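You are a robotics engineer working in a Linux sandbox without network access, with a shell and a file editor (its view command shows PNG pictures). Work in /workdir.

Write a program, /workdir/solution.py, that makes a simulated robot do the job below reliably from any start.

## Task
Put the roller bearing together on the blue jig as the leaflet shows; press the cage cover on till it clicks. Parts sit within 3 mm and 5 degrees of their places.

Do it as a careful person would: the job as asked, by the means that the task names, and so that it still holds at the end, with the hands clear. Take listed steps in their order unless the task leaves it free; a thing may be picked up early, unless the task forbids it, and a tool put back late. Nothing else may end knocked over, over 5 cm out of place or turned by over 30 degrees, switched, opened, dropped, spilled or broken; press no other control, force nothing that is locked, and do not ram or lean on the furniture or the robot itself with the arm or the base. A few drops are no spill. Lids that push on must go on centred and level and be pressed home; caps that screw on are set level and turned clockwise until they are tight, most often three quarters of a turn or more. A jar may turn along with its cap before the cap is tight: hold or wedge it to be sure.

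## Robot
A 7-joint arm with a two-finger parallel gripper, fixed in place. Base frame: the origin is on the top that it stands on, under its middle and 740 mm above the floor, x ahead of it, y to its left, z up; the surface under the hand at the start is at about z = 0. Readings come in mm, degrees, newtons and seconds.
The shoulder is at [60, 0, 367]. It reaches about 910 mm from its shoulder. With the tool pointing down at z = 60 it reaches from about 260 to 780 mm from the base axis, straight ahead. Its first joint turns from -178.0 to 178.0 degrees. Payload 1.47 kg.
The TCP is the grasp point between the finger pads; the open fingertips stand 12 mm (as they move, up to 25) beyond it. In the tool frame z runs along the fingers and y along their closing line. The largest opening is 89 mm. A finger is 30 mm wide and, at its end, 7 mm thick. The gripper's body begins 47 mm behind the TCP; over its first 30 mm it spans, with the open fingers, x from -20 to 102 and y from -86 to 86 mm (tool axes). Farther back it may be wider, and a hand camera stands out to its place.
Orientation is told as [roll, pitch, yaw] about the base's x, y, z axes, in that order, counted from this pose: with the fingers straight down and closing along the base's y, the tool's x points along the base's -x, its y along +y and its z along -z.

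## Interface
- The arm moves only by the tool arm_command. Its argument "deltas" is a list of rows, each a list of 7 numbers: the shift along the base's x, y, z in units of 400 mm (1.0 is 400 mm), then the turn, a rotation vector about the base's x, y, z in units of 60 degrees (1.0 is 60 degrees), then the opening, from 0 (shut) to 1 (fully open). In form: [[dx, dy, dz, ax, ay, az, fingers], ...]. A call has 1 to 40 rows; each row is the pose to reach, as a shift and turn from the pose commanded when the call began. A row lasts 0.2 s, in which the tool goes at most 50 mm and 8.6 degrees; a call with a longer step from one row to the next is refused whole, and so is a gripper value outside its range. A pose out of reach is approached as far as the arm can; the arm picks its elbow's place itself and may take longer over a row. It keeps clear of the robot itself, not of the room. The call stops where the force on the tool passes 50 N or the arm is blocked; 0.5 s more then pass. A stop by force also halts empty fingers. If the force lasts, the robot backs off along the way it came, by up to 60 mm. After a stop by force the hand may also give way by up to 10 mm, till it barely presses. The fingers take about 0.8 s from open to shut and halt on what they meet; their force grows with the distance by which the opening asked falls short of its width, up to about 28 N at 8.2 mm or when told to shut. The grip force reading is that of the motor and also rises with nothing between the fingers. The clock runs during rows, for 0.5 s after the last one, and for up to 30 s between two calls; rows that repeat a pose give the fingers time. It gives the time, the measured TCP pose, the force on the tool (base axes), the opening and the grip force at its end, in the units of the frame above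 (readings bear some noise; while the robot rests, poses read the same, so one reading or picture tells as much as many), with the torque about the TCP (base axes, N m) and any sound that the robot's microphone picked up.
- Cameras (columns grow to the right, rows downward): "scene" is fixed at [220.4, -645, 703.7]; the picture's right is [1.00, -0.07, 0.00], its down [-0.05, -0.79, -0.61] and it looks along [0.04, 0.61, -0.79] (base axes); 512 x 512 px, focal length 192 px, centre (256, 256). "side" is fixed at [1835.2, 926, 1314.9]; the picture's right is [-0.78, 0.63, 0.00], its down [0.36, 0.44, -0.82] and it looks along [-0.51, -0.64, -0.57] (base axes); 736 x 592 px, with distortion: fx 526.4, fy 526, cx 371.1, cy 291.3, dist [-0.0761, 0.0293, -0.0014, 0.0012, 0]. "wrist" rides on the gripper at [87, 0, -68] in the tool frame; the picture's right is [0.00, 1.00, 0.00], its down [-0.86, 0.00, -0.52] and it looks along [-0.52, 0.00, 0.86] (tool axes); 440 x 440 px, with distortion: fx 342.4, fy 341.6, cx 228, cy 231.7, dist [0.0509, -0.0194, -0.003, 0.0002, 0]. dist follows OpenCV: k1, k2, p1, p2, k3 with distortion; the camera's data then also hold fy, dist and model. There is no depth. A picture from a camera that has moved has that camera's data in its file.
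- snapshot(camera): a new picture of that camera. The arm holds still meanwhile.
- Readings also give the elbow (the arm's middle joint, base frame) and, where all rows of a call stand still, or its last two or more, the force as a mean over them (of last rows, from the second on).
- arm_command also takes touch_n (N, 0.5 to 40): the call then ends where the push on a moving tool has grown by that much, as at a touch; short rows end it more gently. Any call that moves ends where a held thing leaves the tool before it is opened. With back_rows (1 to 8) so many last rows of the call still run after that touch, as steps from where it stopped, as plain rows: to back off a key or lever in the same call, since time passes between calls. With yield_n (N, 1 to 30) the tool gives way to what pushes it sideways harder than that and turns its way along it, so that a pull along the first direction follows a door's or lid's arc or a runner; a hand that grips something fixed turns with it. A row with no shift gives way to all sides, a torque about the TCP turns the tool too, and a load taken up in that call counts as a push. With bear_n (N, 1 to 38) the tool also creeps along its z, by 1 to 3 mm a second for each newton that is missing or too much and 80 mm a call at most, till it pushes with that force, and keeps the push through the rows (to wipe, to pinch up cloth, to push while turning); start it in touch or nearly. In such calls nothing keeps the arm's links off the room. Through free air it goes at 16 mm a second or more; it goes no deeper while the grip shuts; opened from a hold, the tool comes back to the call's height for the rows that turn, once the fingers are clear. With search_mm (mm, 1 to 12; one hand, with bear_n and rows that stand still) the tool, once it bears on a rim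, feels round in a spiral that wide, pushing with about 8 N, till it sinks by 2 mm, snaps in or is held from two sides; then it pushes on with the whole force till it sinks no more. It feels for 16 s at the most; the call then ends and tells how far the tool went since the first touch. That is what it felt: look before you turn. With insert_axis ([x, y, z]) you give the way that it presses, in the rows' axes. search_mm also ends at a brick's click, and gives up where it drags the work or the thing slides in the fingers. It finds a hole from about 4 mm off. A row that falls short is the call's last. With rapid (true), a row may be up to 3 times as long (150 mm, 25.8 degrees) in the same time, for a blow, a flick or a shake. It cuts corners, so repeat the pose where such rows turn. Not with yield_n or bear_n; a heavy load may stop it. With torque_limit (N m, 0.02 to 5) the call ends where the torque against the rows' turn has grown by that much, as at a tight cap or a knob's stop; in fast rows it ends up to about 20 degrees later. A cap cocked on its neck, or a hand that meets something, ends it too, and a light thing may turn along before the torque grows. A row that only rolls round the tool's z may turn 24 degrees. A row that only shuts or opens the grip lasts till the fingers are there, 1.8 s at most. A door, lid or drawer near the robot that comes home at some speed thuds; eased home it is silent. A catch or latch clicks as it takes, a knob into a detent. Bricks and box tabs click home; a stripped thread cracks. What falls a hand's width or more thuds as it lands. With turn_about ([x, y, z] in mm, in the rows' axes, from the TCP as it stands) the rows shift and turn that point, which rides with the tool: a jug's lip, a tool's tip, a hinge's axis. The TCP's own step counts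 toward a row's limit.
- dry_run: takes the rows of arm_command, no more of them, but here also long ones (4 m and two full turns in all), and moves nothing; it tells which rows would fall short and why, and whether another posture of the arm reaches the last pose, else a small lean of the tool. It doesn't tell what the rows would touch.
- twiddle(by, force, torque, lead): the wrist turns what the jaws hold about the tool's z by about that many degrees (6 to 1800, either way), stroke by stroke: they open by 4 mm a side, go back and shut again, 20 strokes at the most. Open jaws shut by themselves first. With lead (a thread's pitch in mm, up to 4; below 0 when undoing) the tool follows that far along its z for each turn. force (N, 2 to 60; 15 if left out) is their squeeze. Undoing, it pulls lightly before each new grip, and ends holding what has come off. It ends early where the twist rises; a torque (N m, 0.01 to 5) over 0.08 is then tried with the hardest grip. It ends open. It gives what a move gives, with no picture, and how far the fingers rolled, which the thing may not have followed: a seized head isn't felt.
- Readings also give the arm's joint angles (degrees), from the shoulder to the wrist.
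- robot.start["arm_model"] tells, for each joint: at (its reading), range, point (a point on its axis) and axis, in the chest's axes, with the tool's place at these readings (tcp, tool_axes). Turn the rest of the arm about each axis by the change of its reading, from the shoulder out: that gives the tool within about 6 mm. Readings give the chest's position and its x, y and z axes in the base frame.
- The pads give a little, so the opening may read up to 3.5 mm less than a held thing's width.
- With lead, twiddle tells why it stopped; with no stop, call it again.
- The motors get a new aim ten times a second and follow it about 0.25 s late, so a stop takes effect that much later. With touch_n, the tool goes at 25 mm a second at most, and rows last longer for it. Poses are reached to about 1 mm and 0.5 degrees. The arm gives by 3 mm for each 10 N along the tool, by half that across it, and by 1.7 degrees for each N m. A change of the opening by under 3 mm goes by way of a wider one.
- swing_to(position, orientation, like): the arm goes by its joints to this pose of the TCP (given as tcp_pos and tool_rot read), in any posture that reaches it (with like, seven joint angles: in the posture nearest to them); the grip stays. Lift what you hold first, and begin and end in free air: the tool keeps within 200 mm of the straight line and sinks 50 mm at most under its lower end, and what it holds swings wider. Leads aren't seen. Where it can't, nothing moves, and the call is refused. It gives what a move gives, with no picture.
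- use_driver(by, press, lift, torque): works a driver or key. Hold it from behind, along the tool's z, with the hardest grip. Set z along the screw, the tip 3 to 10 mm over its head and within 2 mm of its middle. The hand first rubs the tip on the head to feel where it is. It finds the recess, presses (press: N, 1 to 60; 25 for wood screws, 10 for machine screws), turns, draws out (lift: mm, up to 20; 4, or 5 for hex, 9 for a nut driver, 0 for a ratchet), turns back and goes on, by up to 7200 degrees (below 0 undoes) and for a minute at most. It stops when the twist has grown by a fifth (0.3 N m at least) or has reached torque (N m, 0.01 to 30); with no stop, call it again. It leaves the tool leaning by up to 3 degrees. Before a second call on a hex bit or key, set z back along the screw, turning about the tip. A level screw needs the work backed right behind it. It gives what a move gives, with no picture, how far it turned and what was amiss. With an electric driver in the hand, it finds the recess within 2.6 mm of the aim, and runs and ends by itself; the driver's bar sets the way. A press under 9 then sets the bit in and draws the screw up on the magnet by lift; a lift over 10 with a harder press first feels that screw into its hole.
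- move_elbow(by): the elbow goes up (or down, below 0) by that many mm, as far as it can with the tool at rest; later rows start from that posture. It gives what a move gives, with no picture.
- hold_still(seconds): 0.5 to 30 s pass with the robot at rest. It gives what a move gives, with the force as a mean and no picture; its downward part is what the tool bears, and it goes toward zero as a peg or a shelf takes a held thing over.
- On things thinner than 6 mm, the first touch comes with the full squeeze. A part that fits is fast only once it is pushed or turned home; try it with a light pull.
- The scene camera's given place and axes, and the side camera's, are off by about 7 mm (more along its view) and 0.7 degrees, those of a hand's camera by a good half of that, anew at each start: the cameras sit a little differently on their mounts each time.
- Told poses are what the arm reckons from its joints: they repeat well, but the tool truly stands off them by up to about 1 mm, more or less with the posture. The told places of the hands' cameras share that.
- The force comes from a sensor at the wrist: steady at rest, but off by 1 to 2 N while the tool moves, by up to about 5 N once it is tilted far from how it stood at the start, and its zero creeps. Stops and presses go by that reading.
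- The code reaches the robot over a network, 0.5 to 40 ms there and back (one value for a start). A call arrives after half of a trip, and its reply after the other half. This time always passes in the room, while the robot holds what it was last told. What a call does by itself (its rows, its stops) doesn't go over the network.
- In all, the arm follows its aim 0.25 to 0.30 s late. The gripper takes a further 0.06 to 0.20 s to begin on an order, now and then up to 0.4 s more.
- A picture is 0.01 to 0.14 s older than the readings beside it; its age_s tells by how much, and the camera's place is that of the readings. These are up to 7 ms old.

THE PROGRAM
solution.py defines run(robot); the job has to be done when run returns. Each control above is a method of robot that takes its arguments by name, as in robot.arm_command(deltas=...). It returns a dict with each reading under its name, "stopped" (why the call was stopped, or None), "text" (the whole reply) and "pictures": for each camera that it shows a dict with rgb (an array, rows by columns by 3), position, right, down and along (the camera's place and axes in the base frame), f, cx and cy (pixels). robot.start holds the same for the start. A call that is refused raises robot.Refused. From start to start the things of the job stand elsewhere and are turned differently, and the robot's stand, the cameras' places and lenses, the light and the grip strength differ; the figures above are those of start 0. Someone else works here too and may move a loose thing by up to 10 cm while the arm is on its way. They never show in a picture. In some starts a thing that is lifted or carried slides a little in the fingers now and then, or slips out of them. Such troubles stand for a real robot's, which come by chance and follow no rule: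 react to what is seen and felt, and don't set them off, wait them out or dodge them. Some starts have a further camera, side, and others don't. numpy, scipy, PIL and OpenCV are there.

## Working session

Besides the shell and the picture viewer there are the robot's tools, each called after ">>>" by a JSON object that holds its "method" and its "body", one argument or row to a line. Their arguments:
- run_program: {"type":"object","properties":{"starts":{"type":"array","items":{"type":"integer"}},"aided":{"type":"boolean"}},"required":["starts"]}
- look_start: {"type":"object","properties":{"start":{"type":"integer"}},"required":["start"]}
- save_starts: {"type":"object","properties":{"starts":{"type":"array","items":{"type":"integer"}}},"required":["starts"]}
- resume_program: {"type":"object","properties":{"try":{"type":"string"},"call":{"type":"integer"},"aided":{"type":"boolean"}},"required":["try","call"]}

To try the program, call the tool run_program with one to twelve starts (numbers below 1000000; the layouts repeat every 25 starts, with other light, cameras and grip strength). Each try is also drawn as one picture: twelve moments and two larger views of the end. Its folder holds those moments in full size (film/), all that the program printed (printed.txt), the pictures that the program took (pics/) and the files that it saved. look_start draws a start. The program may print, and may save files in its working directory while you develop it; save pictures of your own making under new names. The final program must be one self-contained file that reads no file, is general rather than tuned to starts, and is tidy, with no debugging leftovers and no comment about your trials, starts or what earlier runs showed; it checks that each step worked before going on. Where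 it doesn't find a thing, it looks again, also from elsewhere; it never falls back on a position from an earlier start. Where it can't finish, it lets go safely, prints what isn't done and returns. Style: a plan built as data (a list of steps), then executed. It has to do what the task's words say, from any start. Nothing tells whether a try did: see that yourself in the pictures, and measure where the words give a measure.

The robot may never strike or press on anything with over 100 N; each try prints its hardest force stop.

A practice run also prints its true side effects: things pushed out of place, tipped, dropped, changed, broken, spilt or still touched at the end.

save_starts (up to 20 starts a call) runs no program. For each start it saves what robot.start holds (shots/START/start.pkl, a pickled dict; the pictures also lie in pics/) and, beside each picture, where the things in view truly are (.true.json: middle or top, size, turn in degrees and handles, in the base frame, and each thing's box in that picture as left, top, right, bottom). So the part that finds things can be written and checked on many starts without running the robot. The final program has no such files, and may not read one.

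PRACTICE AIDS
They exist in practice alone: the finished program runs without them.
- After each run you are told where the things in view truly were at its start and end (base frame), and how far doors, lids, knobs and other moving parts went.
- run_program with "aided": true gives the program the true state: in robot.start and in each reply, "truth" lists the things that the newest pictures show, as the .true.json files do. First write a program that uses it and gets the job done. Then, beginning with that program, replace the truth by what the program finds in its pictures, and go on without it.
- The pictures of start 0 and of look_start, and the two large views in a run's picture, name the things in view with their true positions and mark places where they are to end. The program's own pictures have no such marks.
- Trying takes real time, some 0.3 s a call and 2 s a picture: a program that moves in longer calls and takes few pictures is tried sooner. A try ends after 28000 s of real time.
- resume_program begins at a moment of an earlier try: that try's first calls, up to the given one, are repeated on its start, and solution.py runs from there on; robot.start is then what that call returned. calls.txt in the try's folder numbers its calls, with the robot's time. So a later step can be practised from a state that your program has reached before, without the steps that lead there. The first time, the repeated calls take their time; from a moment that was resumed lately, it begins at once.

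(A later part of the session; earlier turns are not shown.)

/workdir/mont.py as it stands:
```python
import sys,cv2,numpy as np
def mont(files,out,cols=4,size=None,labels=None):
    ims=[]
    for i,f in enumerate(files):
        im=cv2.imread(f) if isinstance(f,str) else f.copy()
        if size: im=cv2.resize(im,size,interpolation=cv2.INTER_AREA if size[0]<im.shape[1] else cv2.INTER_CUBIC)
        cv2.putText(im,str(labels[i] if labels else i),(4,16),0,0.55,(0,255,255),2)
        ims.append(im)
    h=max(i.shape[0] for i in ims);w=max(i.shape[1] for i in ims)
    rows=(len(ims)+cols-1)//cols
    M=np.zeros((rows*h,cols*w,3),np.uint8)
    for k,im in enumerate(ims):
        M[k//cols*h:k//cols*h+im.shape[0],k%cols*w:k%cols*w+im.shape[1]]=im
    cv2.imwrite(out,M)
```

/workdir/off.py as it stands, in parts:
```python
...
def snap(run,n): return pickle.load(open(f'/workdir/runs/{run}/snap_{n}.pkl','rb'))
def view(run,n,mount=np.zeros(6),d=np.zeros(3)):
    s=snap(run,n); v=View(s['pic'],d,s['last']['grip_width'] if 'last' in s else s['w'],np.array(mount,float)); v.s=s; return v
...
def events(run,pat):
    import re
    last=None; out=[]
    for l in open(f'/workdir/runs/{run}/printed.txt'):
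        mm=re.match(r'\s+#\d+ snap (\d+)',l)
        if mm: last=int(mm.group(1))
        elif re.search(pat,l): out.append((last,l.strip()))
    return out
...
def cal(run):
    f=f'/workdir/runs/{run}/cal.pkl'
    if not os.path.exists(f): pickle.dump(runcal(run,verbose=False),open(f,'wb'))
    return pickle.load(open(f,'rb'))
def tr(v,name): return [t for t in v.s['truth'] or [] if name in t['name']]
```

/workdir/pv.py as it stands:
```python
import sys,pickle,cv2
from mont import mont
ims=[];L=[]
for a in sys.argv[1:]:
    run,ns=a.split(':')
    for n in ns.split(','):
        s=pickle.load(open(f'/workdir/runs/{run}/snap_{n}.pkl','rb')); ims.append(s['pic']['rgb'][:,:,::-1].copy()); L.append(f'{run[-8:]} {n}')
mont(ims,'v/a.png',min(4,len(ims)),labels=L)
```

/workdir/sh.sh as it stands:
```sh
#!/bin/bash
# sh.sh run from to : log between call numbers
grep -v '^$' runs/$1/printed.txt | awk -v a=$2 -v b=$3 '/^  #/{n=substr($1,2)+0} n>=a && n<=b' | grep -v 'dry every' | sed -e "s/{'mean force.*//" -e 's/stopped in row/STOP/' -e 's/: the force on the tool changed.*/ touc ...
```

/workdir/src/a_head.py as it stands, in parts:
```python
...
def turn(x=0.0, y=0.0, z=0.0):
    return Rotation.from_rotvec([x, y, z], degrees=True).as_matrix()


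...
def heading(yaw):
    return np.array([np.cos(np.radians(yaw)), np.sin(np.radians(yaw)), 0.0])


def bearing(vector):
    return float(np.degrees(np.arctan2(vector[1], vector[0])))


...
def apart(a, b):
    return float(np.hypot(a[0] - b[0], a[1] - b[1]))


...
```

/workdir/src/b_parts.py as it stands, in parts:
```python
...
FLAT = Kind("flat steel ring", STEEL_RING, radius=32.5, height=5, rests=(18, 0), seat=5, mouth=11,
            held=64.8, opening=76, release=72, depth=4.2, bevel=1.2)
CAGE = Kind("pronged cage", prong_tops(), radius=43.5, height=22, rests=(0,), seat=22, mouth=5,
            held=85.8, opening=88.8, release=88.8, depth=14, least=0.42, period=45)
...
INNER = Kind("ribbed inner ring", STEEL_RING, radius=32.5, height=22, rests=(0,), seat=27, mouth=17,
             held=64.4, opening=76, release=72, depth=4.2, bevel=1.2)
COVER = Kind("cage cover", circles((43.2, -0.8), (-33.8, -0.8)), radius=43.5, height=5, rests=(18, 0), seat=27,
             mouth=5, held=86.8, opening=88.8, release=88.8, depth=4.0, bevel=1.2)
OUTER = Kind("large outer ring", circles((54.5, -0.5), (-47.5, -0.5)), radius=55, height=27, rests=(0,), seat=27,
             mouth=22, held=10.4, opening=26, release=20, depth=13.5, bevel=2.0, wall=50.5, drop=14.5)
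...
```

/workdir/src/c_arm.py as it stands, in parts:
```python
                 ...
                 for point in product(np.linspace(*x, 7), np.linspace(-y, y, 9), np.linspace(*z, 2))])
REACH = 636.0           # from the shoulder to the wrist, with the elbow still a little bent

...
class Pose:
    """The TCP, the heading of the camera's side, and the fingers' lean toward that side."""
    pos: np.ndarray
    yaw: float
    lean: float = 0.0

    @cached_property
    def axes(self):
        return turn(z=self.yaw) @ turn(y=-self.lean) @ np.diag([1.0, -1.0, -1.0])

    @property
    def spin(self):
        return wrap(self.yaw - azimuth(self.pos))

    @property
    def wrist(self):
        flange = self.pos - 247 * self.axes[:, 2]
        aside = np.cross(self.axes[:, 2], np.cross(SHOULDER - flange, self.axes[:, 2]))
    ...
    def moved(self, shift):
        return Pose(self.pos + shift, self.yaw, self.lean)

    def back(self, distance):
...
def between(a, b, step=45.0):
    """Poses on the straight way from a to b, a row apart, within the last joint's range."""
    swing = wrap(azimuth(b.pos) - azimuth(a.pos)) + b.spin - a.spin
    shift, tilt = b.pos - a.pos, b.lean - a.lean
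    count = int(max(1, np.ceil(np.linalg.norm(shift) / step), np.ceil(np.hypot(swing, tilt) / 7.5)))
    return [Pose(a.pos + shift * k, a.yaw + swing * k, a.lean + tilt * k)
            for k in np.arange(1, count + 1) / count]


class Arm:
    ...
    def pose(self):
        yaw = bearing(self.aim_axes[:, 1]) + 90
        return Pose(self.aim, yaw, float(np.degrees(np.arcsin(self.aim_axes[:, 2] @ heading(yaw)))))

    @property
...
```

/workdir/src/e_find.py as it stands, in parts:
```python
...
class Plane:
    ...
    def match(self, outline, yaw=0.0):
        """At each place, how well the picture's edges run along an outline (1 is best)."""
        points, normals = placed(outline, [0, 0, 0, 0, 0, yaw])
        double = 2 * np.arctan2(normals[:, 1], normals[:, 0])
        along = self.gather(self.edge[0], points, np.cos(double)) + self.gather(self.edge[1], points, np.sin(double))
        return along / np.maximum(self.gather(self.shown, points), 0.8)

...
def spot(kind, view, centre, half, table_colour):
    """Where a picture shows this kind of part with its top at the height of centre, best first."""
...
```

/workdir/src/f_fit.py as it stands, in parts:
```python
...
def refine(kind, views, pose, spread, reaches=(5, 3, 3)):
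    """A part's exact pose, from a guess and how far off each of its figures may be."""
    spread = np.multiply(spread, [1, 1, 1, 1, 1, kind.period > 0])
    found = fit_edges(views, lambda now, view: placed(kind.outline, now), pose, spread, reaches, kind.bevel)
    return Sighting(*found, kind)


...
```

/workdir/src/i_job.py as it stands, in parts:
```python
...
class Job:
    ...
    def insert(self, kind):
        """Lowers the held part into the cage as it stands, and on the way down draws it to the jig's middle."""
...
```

```bash
cd /workdir && cat > t23.py <<'EOF'
from off import *
import re
for d in sorted(glob.glob('runs/0[12]*')):
    run=os.path.basename(d)
    try: L=[l.rstrip() for l in open(d+'/printed.txt') if l.strip()]
    except: continue
    for i,l in enumerate(L):
        if 'slipped' in l:
            calls=[x for x in L[:i] if re.match(r'\s+#\d+ (arm_c|swing)',x)]
            k=max(j for j,x in enumerate(calls[:-1]) if re.match(r'\s+#\d+ arm_c 1 ',x))
            def P(x): 
                m=re.search(r't([\d.]+) \[([^\]]*)\]',x); return float(m.group(1)),np.array(m.group(2).split(),float)
            t0,p0=P(calls[k]); t1,p1=P(calls[-1])
            try: jig=cal(run)[1]
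            except Exception as e: jig=np.zeros(6)
            print(run,l[:34].ljust(34),'call',len(calls)-1-k,'dt',round(t1-t0,1),'from start',round(apart(p0,p1)),'to jig',round(apart(p1,jig)),'z',p1[2], 'STOP' if 'stopped' in calls[-1] else '')
EOF
python t23.py; python - <<'EOF'
import sys; sys.path.insert(0,'/workdir')
from off import *
s=snap('022_start226',78)
for t in s['truth']: print(t)
EOF
```

```text
022_start226 set the cage round it: the part sl call 1 dt 2.6 from start 1 to jig 184 z 79.9 STOP
022_start226 stand roller 4 in a pocket: the pa call 2 dt 4.3 from start 122 to jig 37 z 93.7 STOP
022_start226 stand roller 8 in a pocket: the pa call 1 dt 1.1 from start 2 to jig 91 z 43.0 STOP
022_start229 press the cage cover on: the part  call 3 dt 6.5 from start 268 to jig 150 z 39.3 STOP
022_start237 stand roller 1 in a pocket: the pa call 1 dt 2.2 from start 1 to jig 138 z 93.4 STOP
022_start237 stand roller 6 in a pocket: the pa call 1 dt 2.1 from start 1 to jig 425 z 92.1 STOP
022_start238 set the cage round it: the part sl call 2 dt 4.6 from start 248 to jig 1 z 82.2 STOP
022_start246 press the cage cover on: the part  call 1 dt 2.2 from start 1 to jig 177 z 71.7 STOP
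{'name': 'flat steel ring', 'centre': [450.0, -241.0, 25.0], 'size': [65.0, 65.0, 5.0], 'yaw': -30.0, 'tilt': 0, 'foot_top_z': [22.0, 27.0]}
{'name': 'pronged cage', 'centre': [450.0, -241.0, 33.0], 'size': [87.0, 87.0, 22.0], 'yaw': -90.0, 'tilt': 0, 'foot_top_z': [22.0, 44.0]}
{'name': 'ribbed inner ring', 'centre': [458.0, -386.0, 11.0], 'size': [65.0, 65.0, 22.0], 'yaw': 164.0, 'tilt': 0, 'foot_top_z': [0.0, 22.0]}
{'name': 'large outer ring', 'centre': [672.0, -107.0, 14.0], 'size': [110.0, 110.0, 27.0], 'yaw': -66.0, 'tilt': 0, 'foot_top_z': [0.0, 27.0]}
{'name': 'bearing roller', 'centre': [476.0, -215.0, 36.0], 'size': [18.0, 18.0, 17.0], 'yaw': -147.0, 'tilt': 0, 'foot_top_z': [27.0, 44.0]}
{'name': 'bearing roller', 'centre': [413.0, -241.0, 36.0], 'size': [18.0, 18.0, 17.0], 'yaw': -130.0, 'tilt': 0, 'foot_top_z': [27.0, 44.0]}
{'name': 'bearing roller', 'centre': [424.0, -268.0, 36.0], 'size': [18.0, 18.0, 17.0], 'yaw': -13.0, 'tilt': 0, 'foot_top_z': [27.0, 44.0]}
{'name': 'bearing roller', 'centre': [468.0, -153.0, 9.0], 'size': [18.0, 18.0, 17.0], 'yaw': -67.0, 'tilt': 90, 'foot_top_z': [0.0, 18.0]}
{'name': 'bearing roller', 'centre': [450.0, -204.0, 36.0], 'size': [18.0, 18.0, 17.0], 'yaw': -70.0, 'tilt': 0, 'foot_top_z': [27.0, 44.0]}
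{'name': 'bearing roller', 'centre': [424.0, -215.0, 36.0], 'size': [18.0, 18.0, 17.0], 'yaw': -68.0, 'tilt': 0, 'foot_top_z': [27.0, 44.0]}
{'name': 'bearing roller', 'centre': [487.0, -242.0, 36.0], 'size': [18.0, 18.0, 17.0], 'yaw': 15.0, 'tilt': 0, 'foot_top_z': [27.0, 44.0]}
{'name': 'bearing roller', 'centre': [450.0, -279.0, 36.0], 'size': [18.0, 18.0, 17.0], 'yaw': 167.0, 'tilt': 0, 'foot_top_z': [27.0, 44.0]}
{'name': 'cage cover', 'centre': [729.0, -256.0, 20.0], 'size': [87.0, 87.0, 5.0], 'yaw': 1.0, 'tilt': 0, 'foot_top_z': [18.0, 23.0]}
{'name': 'shallow tray', 'centre': [201.0, -259.0, 6.0], 'size': [220.0, 115.0, 11.0], 'yaw': -3.0, 'tilt': 0, 'foot_top_z': [0.0, 11.0]}
{'name': 'ring rest', 'centre': [679.0, -257.0, 9.0], 'size': [220.0, 100.0, 18.0], 'yaw': 1.0, 'tilt': 0, 'foot_top_z': [0.0, 18.0]}
{'name': 'leaflet', 'centre': [453.0, 92.0, 133.0], 'size': [420.0, 193.0, 265.0], 'yaw': -2.0, 'tilt': 0, 'foot_top_z': [0.0, 265.0]}
```

```bash
cd /workdir && ./sh.sh 022_start237 340 385 230
```

```text
  #340 13  t397.0 [334.5 86.6 141.7] [0.3 -0.3 -165.4] F[0.2 0.0 0.8] w30.0 g0.1 J[-10 -12 32 165 14 27 -7]  
  #341 snap 74
  #344 14  t400.6 [322.2 123.2 130.4] [0.4 -18.0 -73.9] F[0.1 -0.1 0.8] w30.0 g0.1 J[-3 -5 37 160 -28 32 -48]  
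  #345 snap 75
  #346 4  t402.1 [327.8 100.7 59.4] [0.3 -18.0 -74.0] F[0.2 -0.1 0.7] w30.0 g0.1 J[-9 16 31 156 -67 29 -20]  
  #347 4  t403.5 [328.8 96.2 46.2] [0.3 -18.0 -74.0] F[-0.1 -0.1 0.6] w30.0 g0.2 J[-8 20 28 154 -73 29 -16]  
  #348 8 {'touch_n': 4.0} t405.6 [330.1 91.2 30.2] [0.3 -18.0 -74.0] F[0.1 0.1 0.7] w30.0 g0.0 J[-7 24 26 152 -79 29 -11]  
  #349 1  t406.8 [330.2 91.2 30.3] [0.3 -18.0 -74.0] F[0.2 0.2 1.1] w17.5 g24.3 J[-7 24 26 152 -79 29 -11]  
  #350 7  t408.7 [326.0 104.9 86.4] [0.4 -18.0 -74.0] F[0.1 0.1 0.4] w17.5 g23.4 J[-10 8 36 158 -54 28 -30]  
  #352 dry would fall short: row 10, 11 (row 10: joint 5 at its end (1 is at the shoulder); short by 14.0 mm and 11.0 degrees; no clear posture reaches the last pose from 
  #353 dry would fall short: row 15 (row 15: the arm would meet the robot's body; short by 9.0 mm and 0.0 degrees; no clear posture reaches the last pose from here; it doe
  #354 dry would fall short: row 11, 12 (row 11: the arm would meet the robot's body; short by 23.0 mm and 15.0 degrees; no clear posture reaches the last pose from here; 
  #356 20  t415.2 [335.1 -86.5 149.8] [-0.1 41.0 166.3] F[0.1 -0.1 0.4] w17.5 g24.0 J[25 -60 -102 178 -146 33 70]  
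  #357 7  t417.2 [337.4 -129.0 83.6] [-0.5 53.9 139.1] F[0.0 -0.2 0.2] w17.5 g24.0 J[88 -35 -124 175 -163 74 152]  
  #358 5  t418.8 [337.2 -128.9 42.5] [-0.5 53.9 139.1] F[-0.1 -0.5 0.3] w17.5 g23.6 J[100 -46 -140 170 -171 83 152]  
  #359 13 {'touch_n': 4.0} t421.0 [337.6 -129.2 27.0] [-0.4 53.9 139.1] F[-0.6 -0.6 1.0] w17.5 g24.1 J[103 -50 -144 168 -173 86 151] STOP 9 touch
  #360 1  t422.2 [336.9 -128.4 26.8] [-0.4 53.9 139.1] F[-0.2 -0.4 0.7] w24.5 g0.1 J[103 -51 -144 168 -173 86 151]  
  #361 9  t423.6 [329.0 -122.7 46.0] [-0.4 53.9 139.1] F[-0.1 -0.4 0.4] w24.5 g0.0 J[100 -46 -140 172 -171 85 151]  {'out of reach approached as far as the arm can': "row 4 (row 4: the arm would meet the robot's body; short by 12.
stand roller 7 in a pocket: the arm stopped on its way: out of reach
  #362 6  t424.7 [328.7 -122.1 58.6] [0.5 53.8 139.9] F[-0.3 -0.4 0.5] w24.5 g0.1 J[101 -40 -136 174 -166 82 154]  {'out of reach approached as far as the arm can': "row 3 (row 3: the arm would meet the robot's body; short by 13.0
stand roller 7 in a pocket: the arm stopped on its way: out of reach
  #363 5  t425.9 [327.5 -120.8 71.3] [-0.4 53.9 139.1] F[0.0 -0.5 0.5] w24.5 g0.1 J[99 -35 -131 175 -163 78 157]  {'out of reach approached as far as the arm can': "row 3 (row 3: the arm would meet the robot's body; short by 7.0 m
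stand roller 7 in a pocket: the arm stopped on its way: out of reach
  #364 4  t427.2 [327.3 -121.2 82.3] [0.5 53.8 139.8] F[-0.2 -0.4 0.4] w24.5 g0.0 J[95 -31 -125 176 -160 75 157]  
  #365 dry would fall short: row 8 (row 8: joint 3, 5 at its end (1 is at the shoulder); short by 20.0 mm and 6.0 degrees; another posture of the arm reaches the last pose
  #367 16  t431.7 [229.4 -324.3 157.7] [-0.1 0.0 139.8] F[-0.1 0.1 0.9] w24.5 g0.1 J[25 -14 -90 149 -26 34 -3]  
  #368 snap 76
   cage [-0.08  0.69 -0.76] 0.74
  #370 7  t433.8 [245.1 -354.7 350.3] [0.0 -0.2 117.9] F[0.0 0.1 1.1] w24.5 g0.1 J[0 -26 -54 127 -22 71 18]  
  #371 swing 0  t435.7 [244.9 -354.3 349.4] [0.1 0.0 117.6] F[-0.2 0.0 0.9] w24.5 g0.0 J[-60 -14 -2 128 -1 66 0]  
  #372 1  t436.9 [244.9 -354.5 350.5] [0.1 0.1 117.6] F[-0.1 0.0 1.0] w30.5 g0.1 J[-60 -14 -2 128 -1 66 0]  
  #375 10  t440.3 [349.5 -139.5 140.4] [-0.1 0.0 154.5] F[0.0 0.1 1.2] w30.5 g0.0 J[-39 -5 14 159 3 26 -2]  
  #376 snap 77
  #377 5  t442.0 [346.4 -135.4 63.1] [-0.1 0.0 154.4] F[-0.1 0.0 1.3] w30.5 g0.2 J[-36 14 7 159 -12 8 9]  
  #378 snap 78
   pin roller 1.17 17.7 1.0 1.0
  #379 4  t443.4 [346.6 -135.3 46.2] [-0.1 0.0 154.5] F[-0.1 0.1 1.0] w30.5 g0.0 J[-34 18 5 158 -18 4 14]  
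  #380 4  t444.8 [346.9 -135.5 45.9] [-0.1 0.0 154.5] F[0.1 0.2 1.1] w30.5 g0.1 J[-34 18 5 158 -18 4 14]  
  #381 4  t446.1 [347.2 -136.0 45.2] [-0.1 0.0 154.5] F[0.0 0.2 1.1] w30.5 g0.0 J[-34 19 4 157 -18 4 14]  
  #382 5 {'touch_n': 4.0} t447.7 [347.3 -135.2 35.5] [-0.1 0.0 154.4] F[-0.1 0.0 1.1] w30.5 g0.1 J[-32 21 2 157 -19 2 14]  
  #383 1  t448.8 [347.4 -135.2 35.6] [-0.1 0.0 154.4] F[0.1 0.2 1.5] w17.3 g24.1 J[-32 21 2 157 -19 2 14]  
  #384 7  t450.8 [347.5 -135.4 92.7] [0.0 0.0 154.5] F[0.1 0.0 0.6] w17.3 g24.0 J[-43 6 16 160 -7 14 5]  
```

```bash
cd /workdir && cp -r src src_v3 && python - <<'EOF'
import re
def sub(f,a,b,n=1):
    s=open(f).read(); assert s.count(a)>=1,(f,a); 
    if n==1: assert s.count(a)==1,(f,a,s.count(a))
    open(f,'w').write(s.replace(a,b))
# --- arm: roll
f='src/c_arm.py'
sub(f,'''    """The TCP, the heading of the camera's side, and the fingers' lean toward that side."""
    pos: np.ndarray
    yaw: float
    lean: float = 0.0

    @cached_property
    def axes(self):
        return turn(z=self.yaw) @ turn(y=-self.lean) @ np.diag([1.0, -1.0, -1.0])
''','''    """The TCP, the heading of the camera's side, and the fingers' lean toward that side and across it."""
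    pos: np.ndarray
    yaw: float
    lean: float = 0.0
    roll: float = 0.0

    @classmethod
    def of(cls, pos, axes):
        yaw, pitch, roll = Rotation.from_matrix(axes @ DOWNWARD).as_euler("ZYX", degrees=True)
        return cls(pos, yaw, -pitch, roll)

    @cached_property
    def axes(self):
        return Rotation.from_euler("ZYX", [self.yaw, -self.lean, self.roll], degrees=True).as_matrix() @ DOWNWARD
''')
sub(f,'''REACH = 636.0 ''','''DOWNWARD = np.diag([1.0, -1.0, -1.0])
REACH = 636.0 ''')
sub(f,'''        return Pose(self.pos + shift, self.yaw, self.lean)
''','''        return replace(self, pos=self.pos + shift)

    def tilted(self, tilt, about):
        return Pose.of(about + turn(*tilt) @ (self.pos - about), turn(*tilt) @ self.axes)
''')
sub(f,'''    shift, tilt = b.pos - a.pos, b.lean - a.lean
    count = int(max(1, np.ceil(np.linalg.norm(shift) / step), np.ceil(np.hypot(swing, tilt) / 7.5)))
    return [Pose(a.pos + shift * k, a.yaw + swing * k, a.lean + tilt * k)
            for k in np.arange(1, count + 1) / count]
''','''    shift, turns = b.pos - a.pos, np.array([swing, b.lean - a.lean, b.roll - a.roll])
    angle = np.linalg.norm(turns) + abs(turns[2]) / 2
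    count = int(max(1, np.ceil(np.linalg.norm(shift) / step), np.ceil(angle / 7.5)))
    return [Pose(a.pos + shift * k, *([a.yaw, a.lean, a.roll] + turns * k)) for k in np.arange(1, count + 1) / count]
''')
sub(f,'''        yaw = bearing(self.aim_axes[:, 1]) + 90
        return Pose(self.aim, yaw, float(np.degrees(np.arcsin(self.aim_axes[:, 2] @ heading(yaw)))))
''','''        return Pose.of(self.aim, self.aim_axes)
''')
EOF
python pv.py 022_start238:38,39 020_start4:36,37 022_start226:78,79,80 022_start237:75
```

```text
(no output)
```

View /workdir/v/a.png

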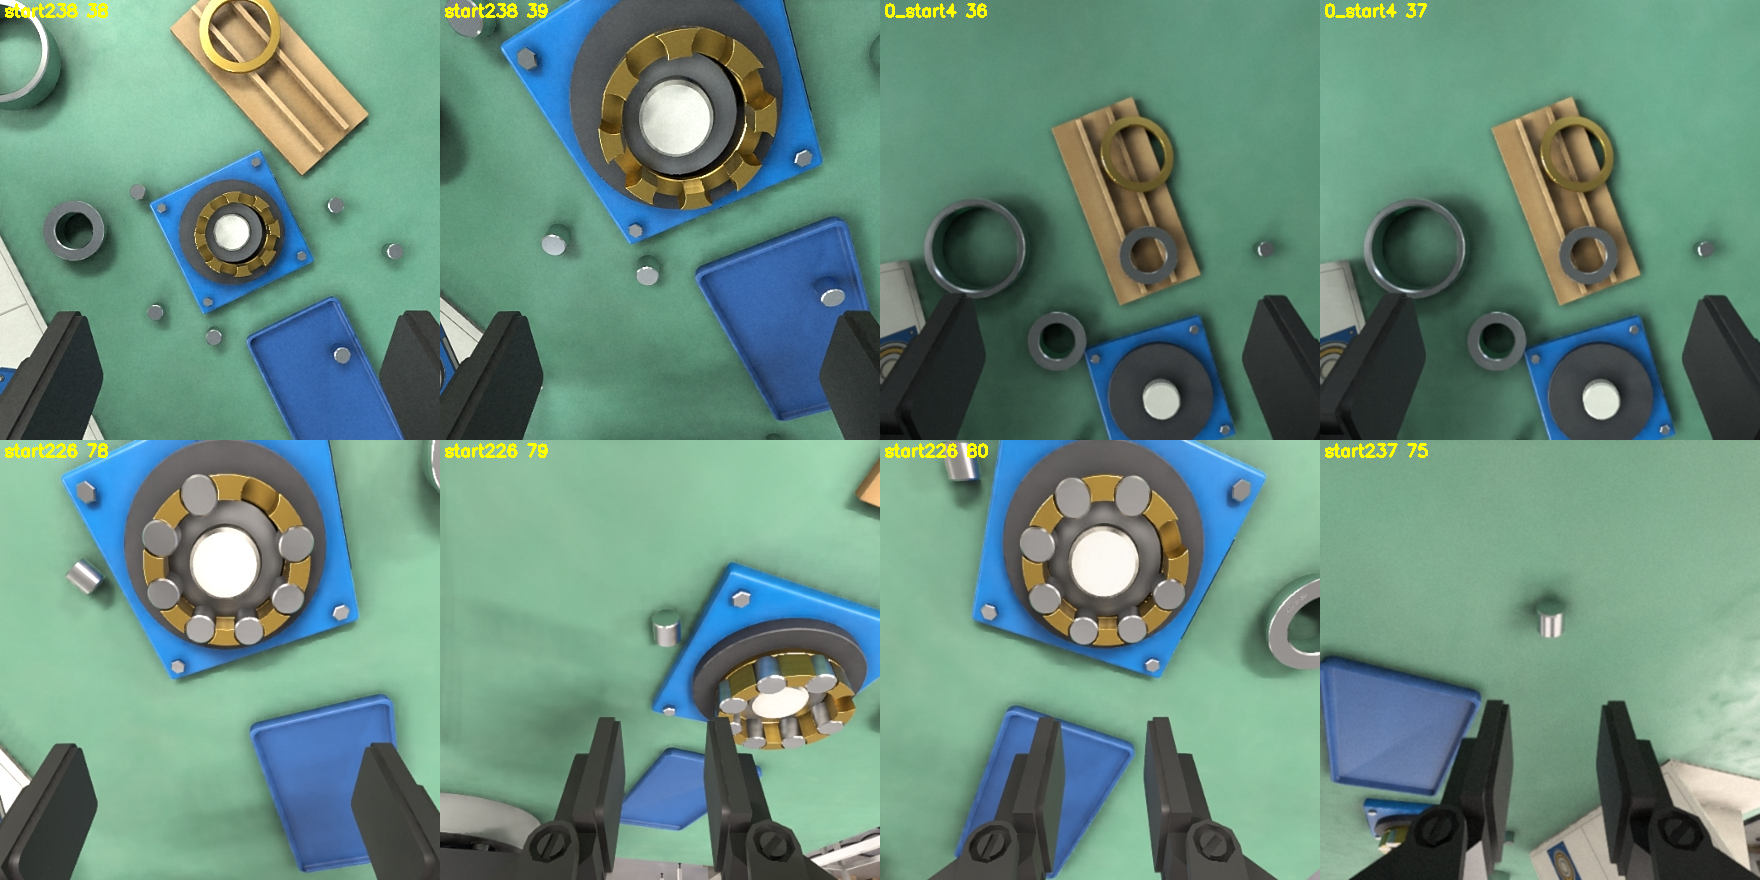

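```bash
cd /workdir && cat > t24.py <<'EOF'
from off import *
K={k.name:k for k in (FLAT,CAGE,INNER,COVER,OUTER)}
for d in sorted(glob.glob('runs/022_*')):
    run=os.path.basename(d)
    if not os.path.exists(d+'/snap_33.pkl'): continue
    off,jig,m,tc=cal(run)
    for n,l in events(run,'   pin '):
        name=[k for k in K if k in l]
        if not name: continue
        kind=K[name[0]]; far,near=view(run,n-1,m,off),view(run,n,m,off)
        t=tr(near,name[0]) or tr(far,name[0])
        if not t: continue
        t=t[0]; top=np.r_[t['centre'][:2],t['foot_top_z'][1]+jig[2]-22]
        g=[s for s in spot(kind,far,top,25,tc)]
        if not g: print(run,'nospot',name); continue
        p=refine(kind,[far],g[0].pose,[3,3,0,0,0,3])
        a=refine(kind,[far,near],p.pose,[3,3,3,0,0,3],(8,4,3))
        b=refine(kind,[far,near],p.pose,[3,3,3,4,4,3],(8,4,3))
        print(run[-3:],kind.name[:10].ljust(10),'lean',round(Pose.of(near.tcp,near.tool_axes).lean),t['tilt'],round(p.score,2),round(a.score,2),round(b.score,2),(b.pose-a.pose)[:5])
EOF
python t24.py
```

```text
226 flat steel lean 0 0 1.0 1.0 1.0 [ 0.12  0.01  0.24 -0.24 -0.26]
226 pronged ca lean 0 0 0.92 0.92 0.92 [-0.02 -0.   -0.03 -0.01  0.05]
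226 pronged ca lean 0 0 0.87 0.92 0.93 [ 0.1  -0.08  0.17 -0.26 -0.12]
227 flat steel lean 0 0 0.98 0.99 0.97 [ 0.4   0.01  0.86  1.14 -0.63]
227 pronged ca lean 0 0 0.81 0.9 0.91 [ 0.03  0.    0.04  0.01 -0.08]
227 ribbed inn lean 0 0 1.0 0.99 0.99 [ 0.1  -0.13  0.1   0.48  0.18]
227 cage cover lean 18 0 0.96 0.98 0.98 [ 0.05 -0.14  0.09  0.46  0.06]
227 cage cover lean 0 0 0.98 0.93 0.96 [ 0.09 -0.61  0.31  1.17 -0.4 ]
227 large oute lean 10 0 0.98 0.96 0.97 [-0.09 -0.01 -0.26 -0.27 -0.25]
227 large oute lean 0 0 1.0 0.97 0.99 [ 0.37  0.23 -1.04  0.29  1.81]
229 flat steel lean 0 0 1.0 1.0 0.99 [ 0.11 -0.14 -0.03  0.48  0.43]
229 pronged ca lean 0 0 0.96 0.93 0.93 [ 0.05  0.09  0.19 -0.03 -0.43]
229 ribbed inn lean 0 0 1.0 0.93 0.97 [-0.33  0.31  0.1  -0.84 -1.49]
229 cage cover lean 18 0 0.95 0.99 1.0 [ 0.11 -0.22  0.34  0.94  0.06]
229 cage cover lean 0 0 1.0 0.95 0.93 [ 0.19 -0.78  0.09  1.55  0.14]
229 large oute lean 0 0 1.0 0.99 0.99 [-0.24 -0.41 -0.81  0.66  0.69]
231 flat steel lean 0 0 0.99 0.99 0.99 [ 0.29 -0.11  0.61  0.43 -0.75]
231 pronged ca lean 0 0 0.95 0.96 0.93 [ 0.05  0.1   0.17  0.03 -0.39]
231 ribbed inn lean 0 0 1.0 0.99 0.99 [ 0.15 -0.07  0.32  0.23 -0.39]
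231 cage cover lean 10 0 0.95 0.97 0.97 [-0.07 -0.34  0.31  0.94 -0.54]
231 cage cover lean 0 0 0.99 0.99 0.97 [ 0.19 -0.15  0.54  0.36 -0.62]
231 large oute lean 0 0 1.0 1.0 0.99 [-0.48 -0.2  -0.87  0.79  0.29]
233 flat steel lean 0 0 0.98 1.0 1.0 [ 0.29 -0.02  0.6   0.86 -0.46]
233 pronged ca lean -10 0 0.79 0.81 0.88 [ 0.29  0.03  0.27  0.09 -0.52]
233 pronged ca lean 0 0 0.78 0.8 0.83 [-0.11 -0.04 -0.2   0.05  0.37]
233 ribbed inn lean 0 0 1.0 0.98 0.98 [-0.23 -0.24 -0.35  1.03  0.22]
233 cage cover lean 10 0 0.98 0.98 0.98 [ 0.02 -0.13  0.27  0.49 -0.18]
233 cage cover lean 0 0 0.93 0.94 0.95 [ 0.06 -0.28 -0.12  0.46  0.39]
233 large oute lean 0 0 0.99 0.94 0.95 [ 0.19 -0.09 -0.04  0.1   0.35]
234 flat steel lean 0 0 1.0 1.0 1.0 [-0.06  0.13  0.26  0.29 -0.36]
234 pronged ca lean 50 0 0.95 0.89 0.89 [ 0.01 -0.01  0.09 -0.27  0.48]
234 pronged ca lean 0 0 0.83 0.92 0.94 [-0.05 -0.   -0.05 -0.18 -0.37]
234 ribbed inn lean 0 0 1.0 0.99 1.0 [-0.15  0.05 -0.2  -0.6  -0.07]
234 cage cover lean 0 0 0.99 0.97 0.97 [-0.03  0.13  0.34  0.11 -0.51]
234 large oute lean 0 0 1.0 0.99 0.98 [ 0.06  0.07 -0.13 -0.12  0.26]
235 flat steel lean 0 0 1.0 0.99 0.98 [ 0.33  0.19  0.78  0.91 -0.47]
235 pronged ca lean 0 0 0.96 0.96 0.96 [ 0.02  0.04  0.06 -0.06 -0.18]
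235 ribbed inn lean 0 0 1.0 1.0 0.99 [ 0.18 -0.01  0.32  0.59  0.02]
235 cage cover lean 0 0 0.95 1.0 0.99 [ 0.06 -0.05  0.1   0.17  0.07]
235 large oute lean 0 0 1.0 1.0 0.99 [ 0.06 -0.13 -0.49 -0.04  0.67]
237 flat steel lean 0 0 1.0 1.0 1.0 [-0.14 -0.01  0.03 -0.03 -0.52]
237 pronged ca lean 0 0 0.94 0.91 0.93 [-0.03  0.11 -0.23  0.47 -0.06]
237 ribbed inn lean 0 0 1.0 0.99 0.99 [-0.08  0.04 -0.13  0.19 -0.26]
237 cage cover lean 0 0 0.92 0.97 0.96 [-0.14 -0.05  0.37 -0.5  -0.13]
237 large oute lean 26 0 1.0 0.99 0.99 [-0.11  0.01  0.22  0.1  -0.49]
237 large oute lean 0 0 0.98 0.96 0.95 [ 0.15 -0.18 -0.5   0.89  0.03]
238 flat steel lean 0 0 1.0 0.98 0.98 [ 0.   -0.06  0.02  0.18 -0.04]
238 pronged ca lean -1 0 0.96 0.97 0.96 [-0.01  0.02  0.02 -0.1  -0.17]
241 flat steel lean 0 0 1.0 1.0 1.0 [-0.01  0.05  0.09  0.12 -0.03]
022_start241 nospot ['pronged cage']
241 pronged ca lean -10 0 0.96 0.92 0.92 [-0.18 -0.09  0.18  0.13  0.36]
241 pronged ca lean 0 0 0.91 0.92 0.92 [-0.01  0.08  0.12  0.18  0.06]
241 ribbed inn lean 0 0 1.0 0.97 0.99 [-0.16  0.2   0.05 -0.54 -0.61]
241 cage cover lean 0 0 0.99 0.99 0.98 [ 0.05  0.17  0.39 -0.14 -0.6 ]
241 large oute lean 0 0 1.0 1.0 1.0 [-0.08 -0.04 -0.58 -0.5   0.35]
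246 flat steel lean 0 0 1.0 0.99 1.0 [ 0.27 -0.19  0.69 -0.4  -0.79]
246 pronged ca lean -18 0 0.85 0.82 0.87 [ 0.18 -0.1   0.08  0.06 -0.46]
246 pronged ca lean 0 0 0.97 0.95 0.95 [ 0.06 -0.02  0.1  -0.02 -0.17]
246 ribbed inn lean 0 0 1.0 1.0 1.0 [-0.08  0.   -0.15  0.12  0.17]
246 cage cover lean 10 0 0.99 0.99 0.99 [-0.12 -0.22  0.42  0.35 -0.79]
246 cage cover lean 0 0 1.0 1.0 1.0 [-0.02 -0.13  0.14  0.18 -0.25]
246 cage cover lean 0 0 0.99 1.0 1.0 [-0.17 -0.02  0.14  0.25 -0.27]
246 large oute lean 0 0 1.0 0.99 0.99 [-0.07  0.09 -0.2  -0.28  0.11]
```

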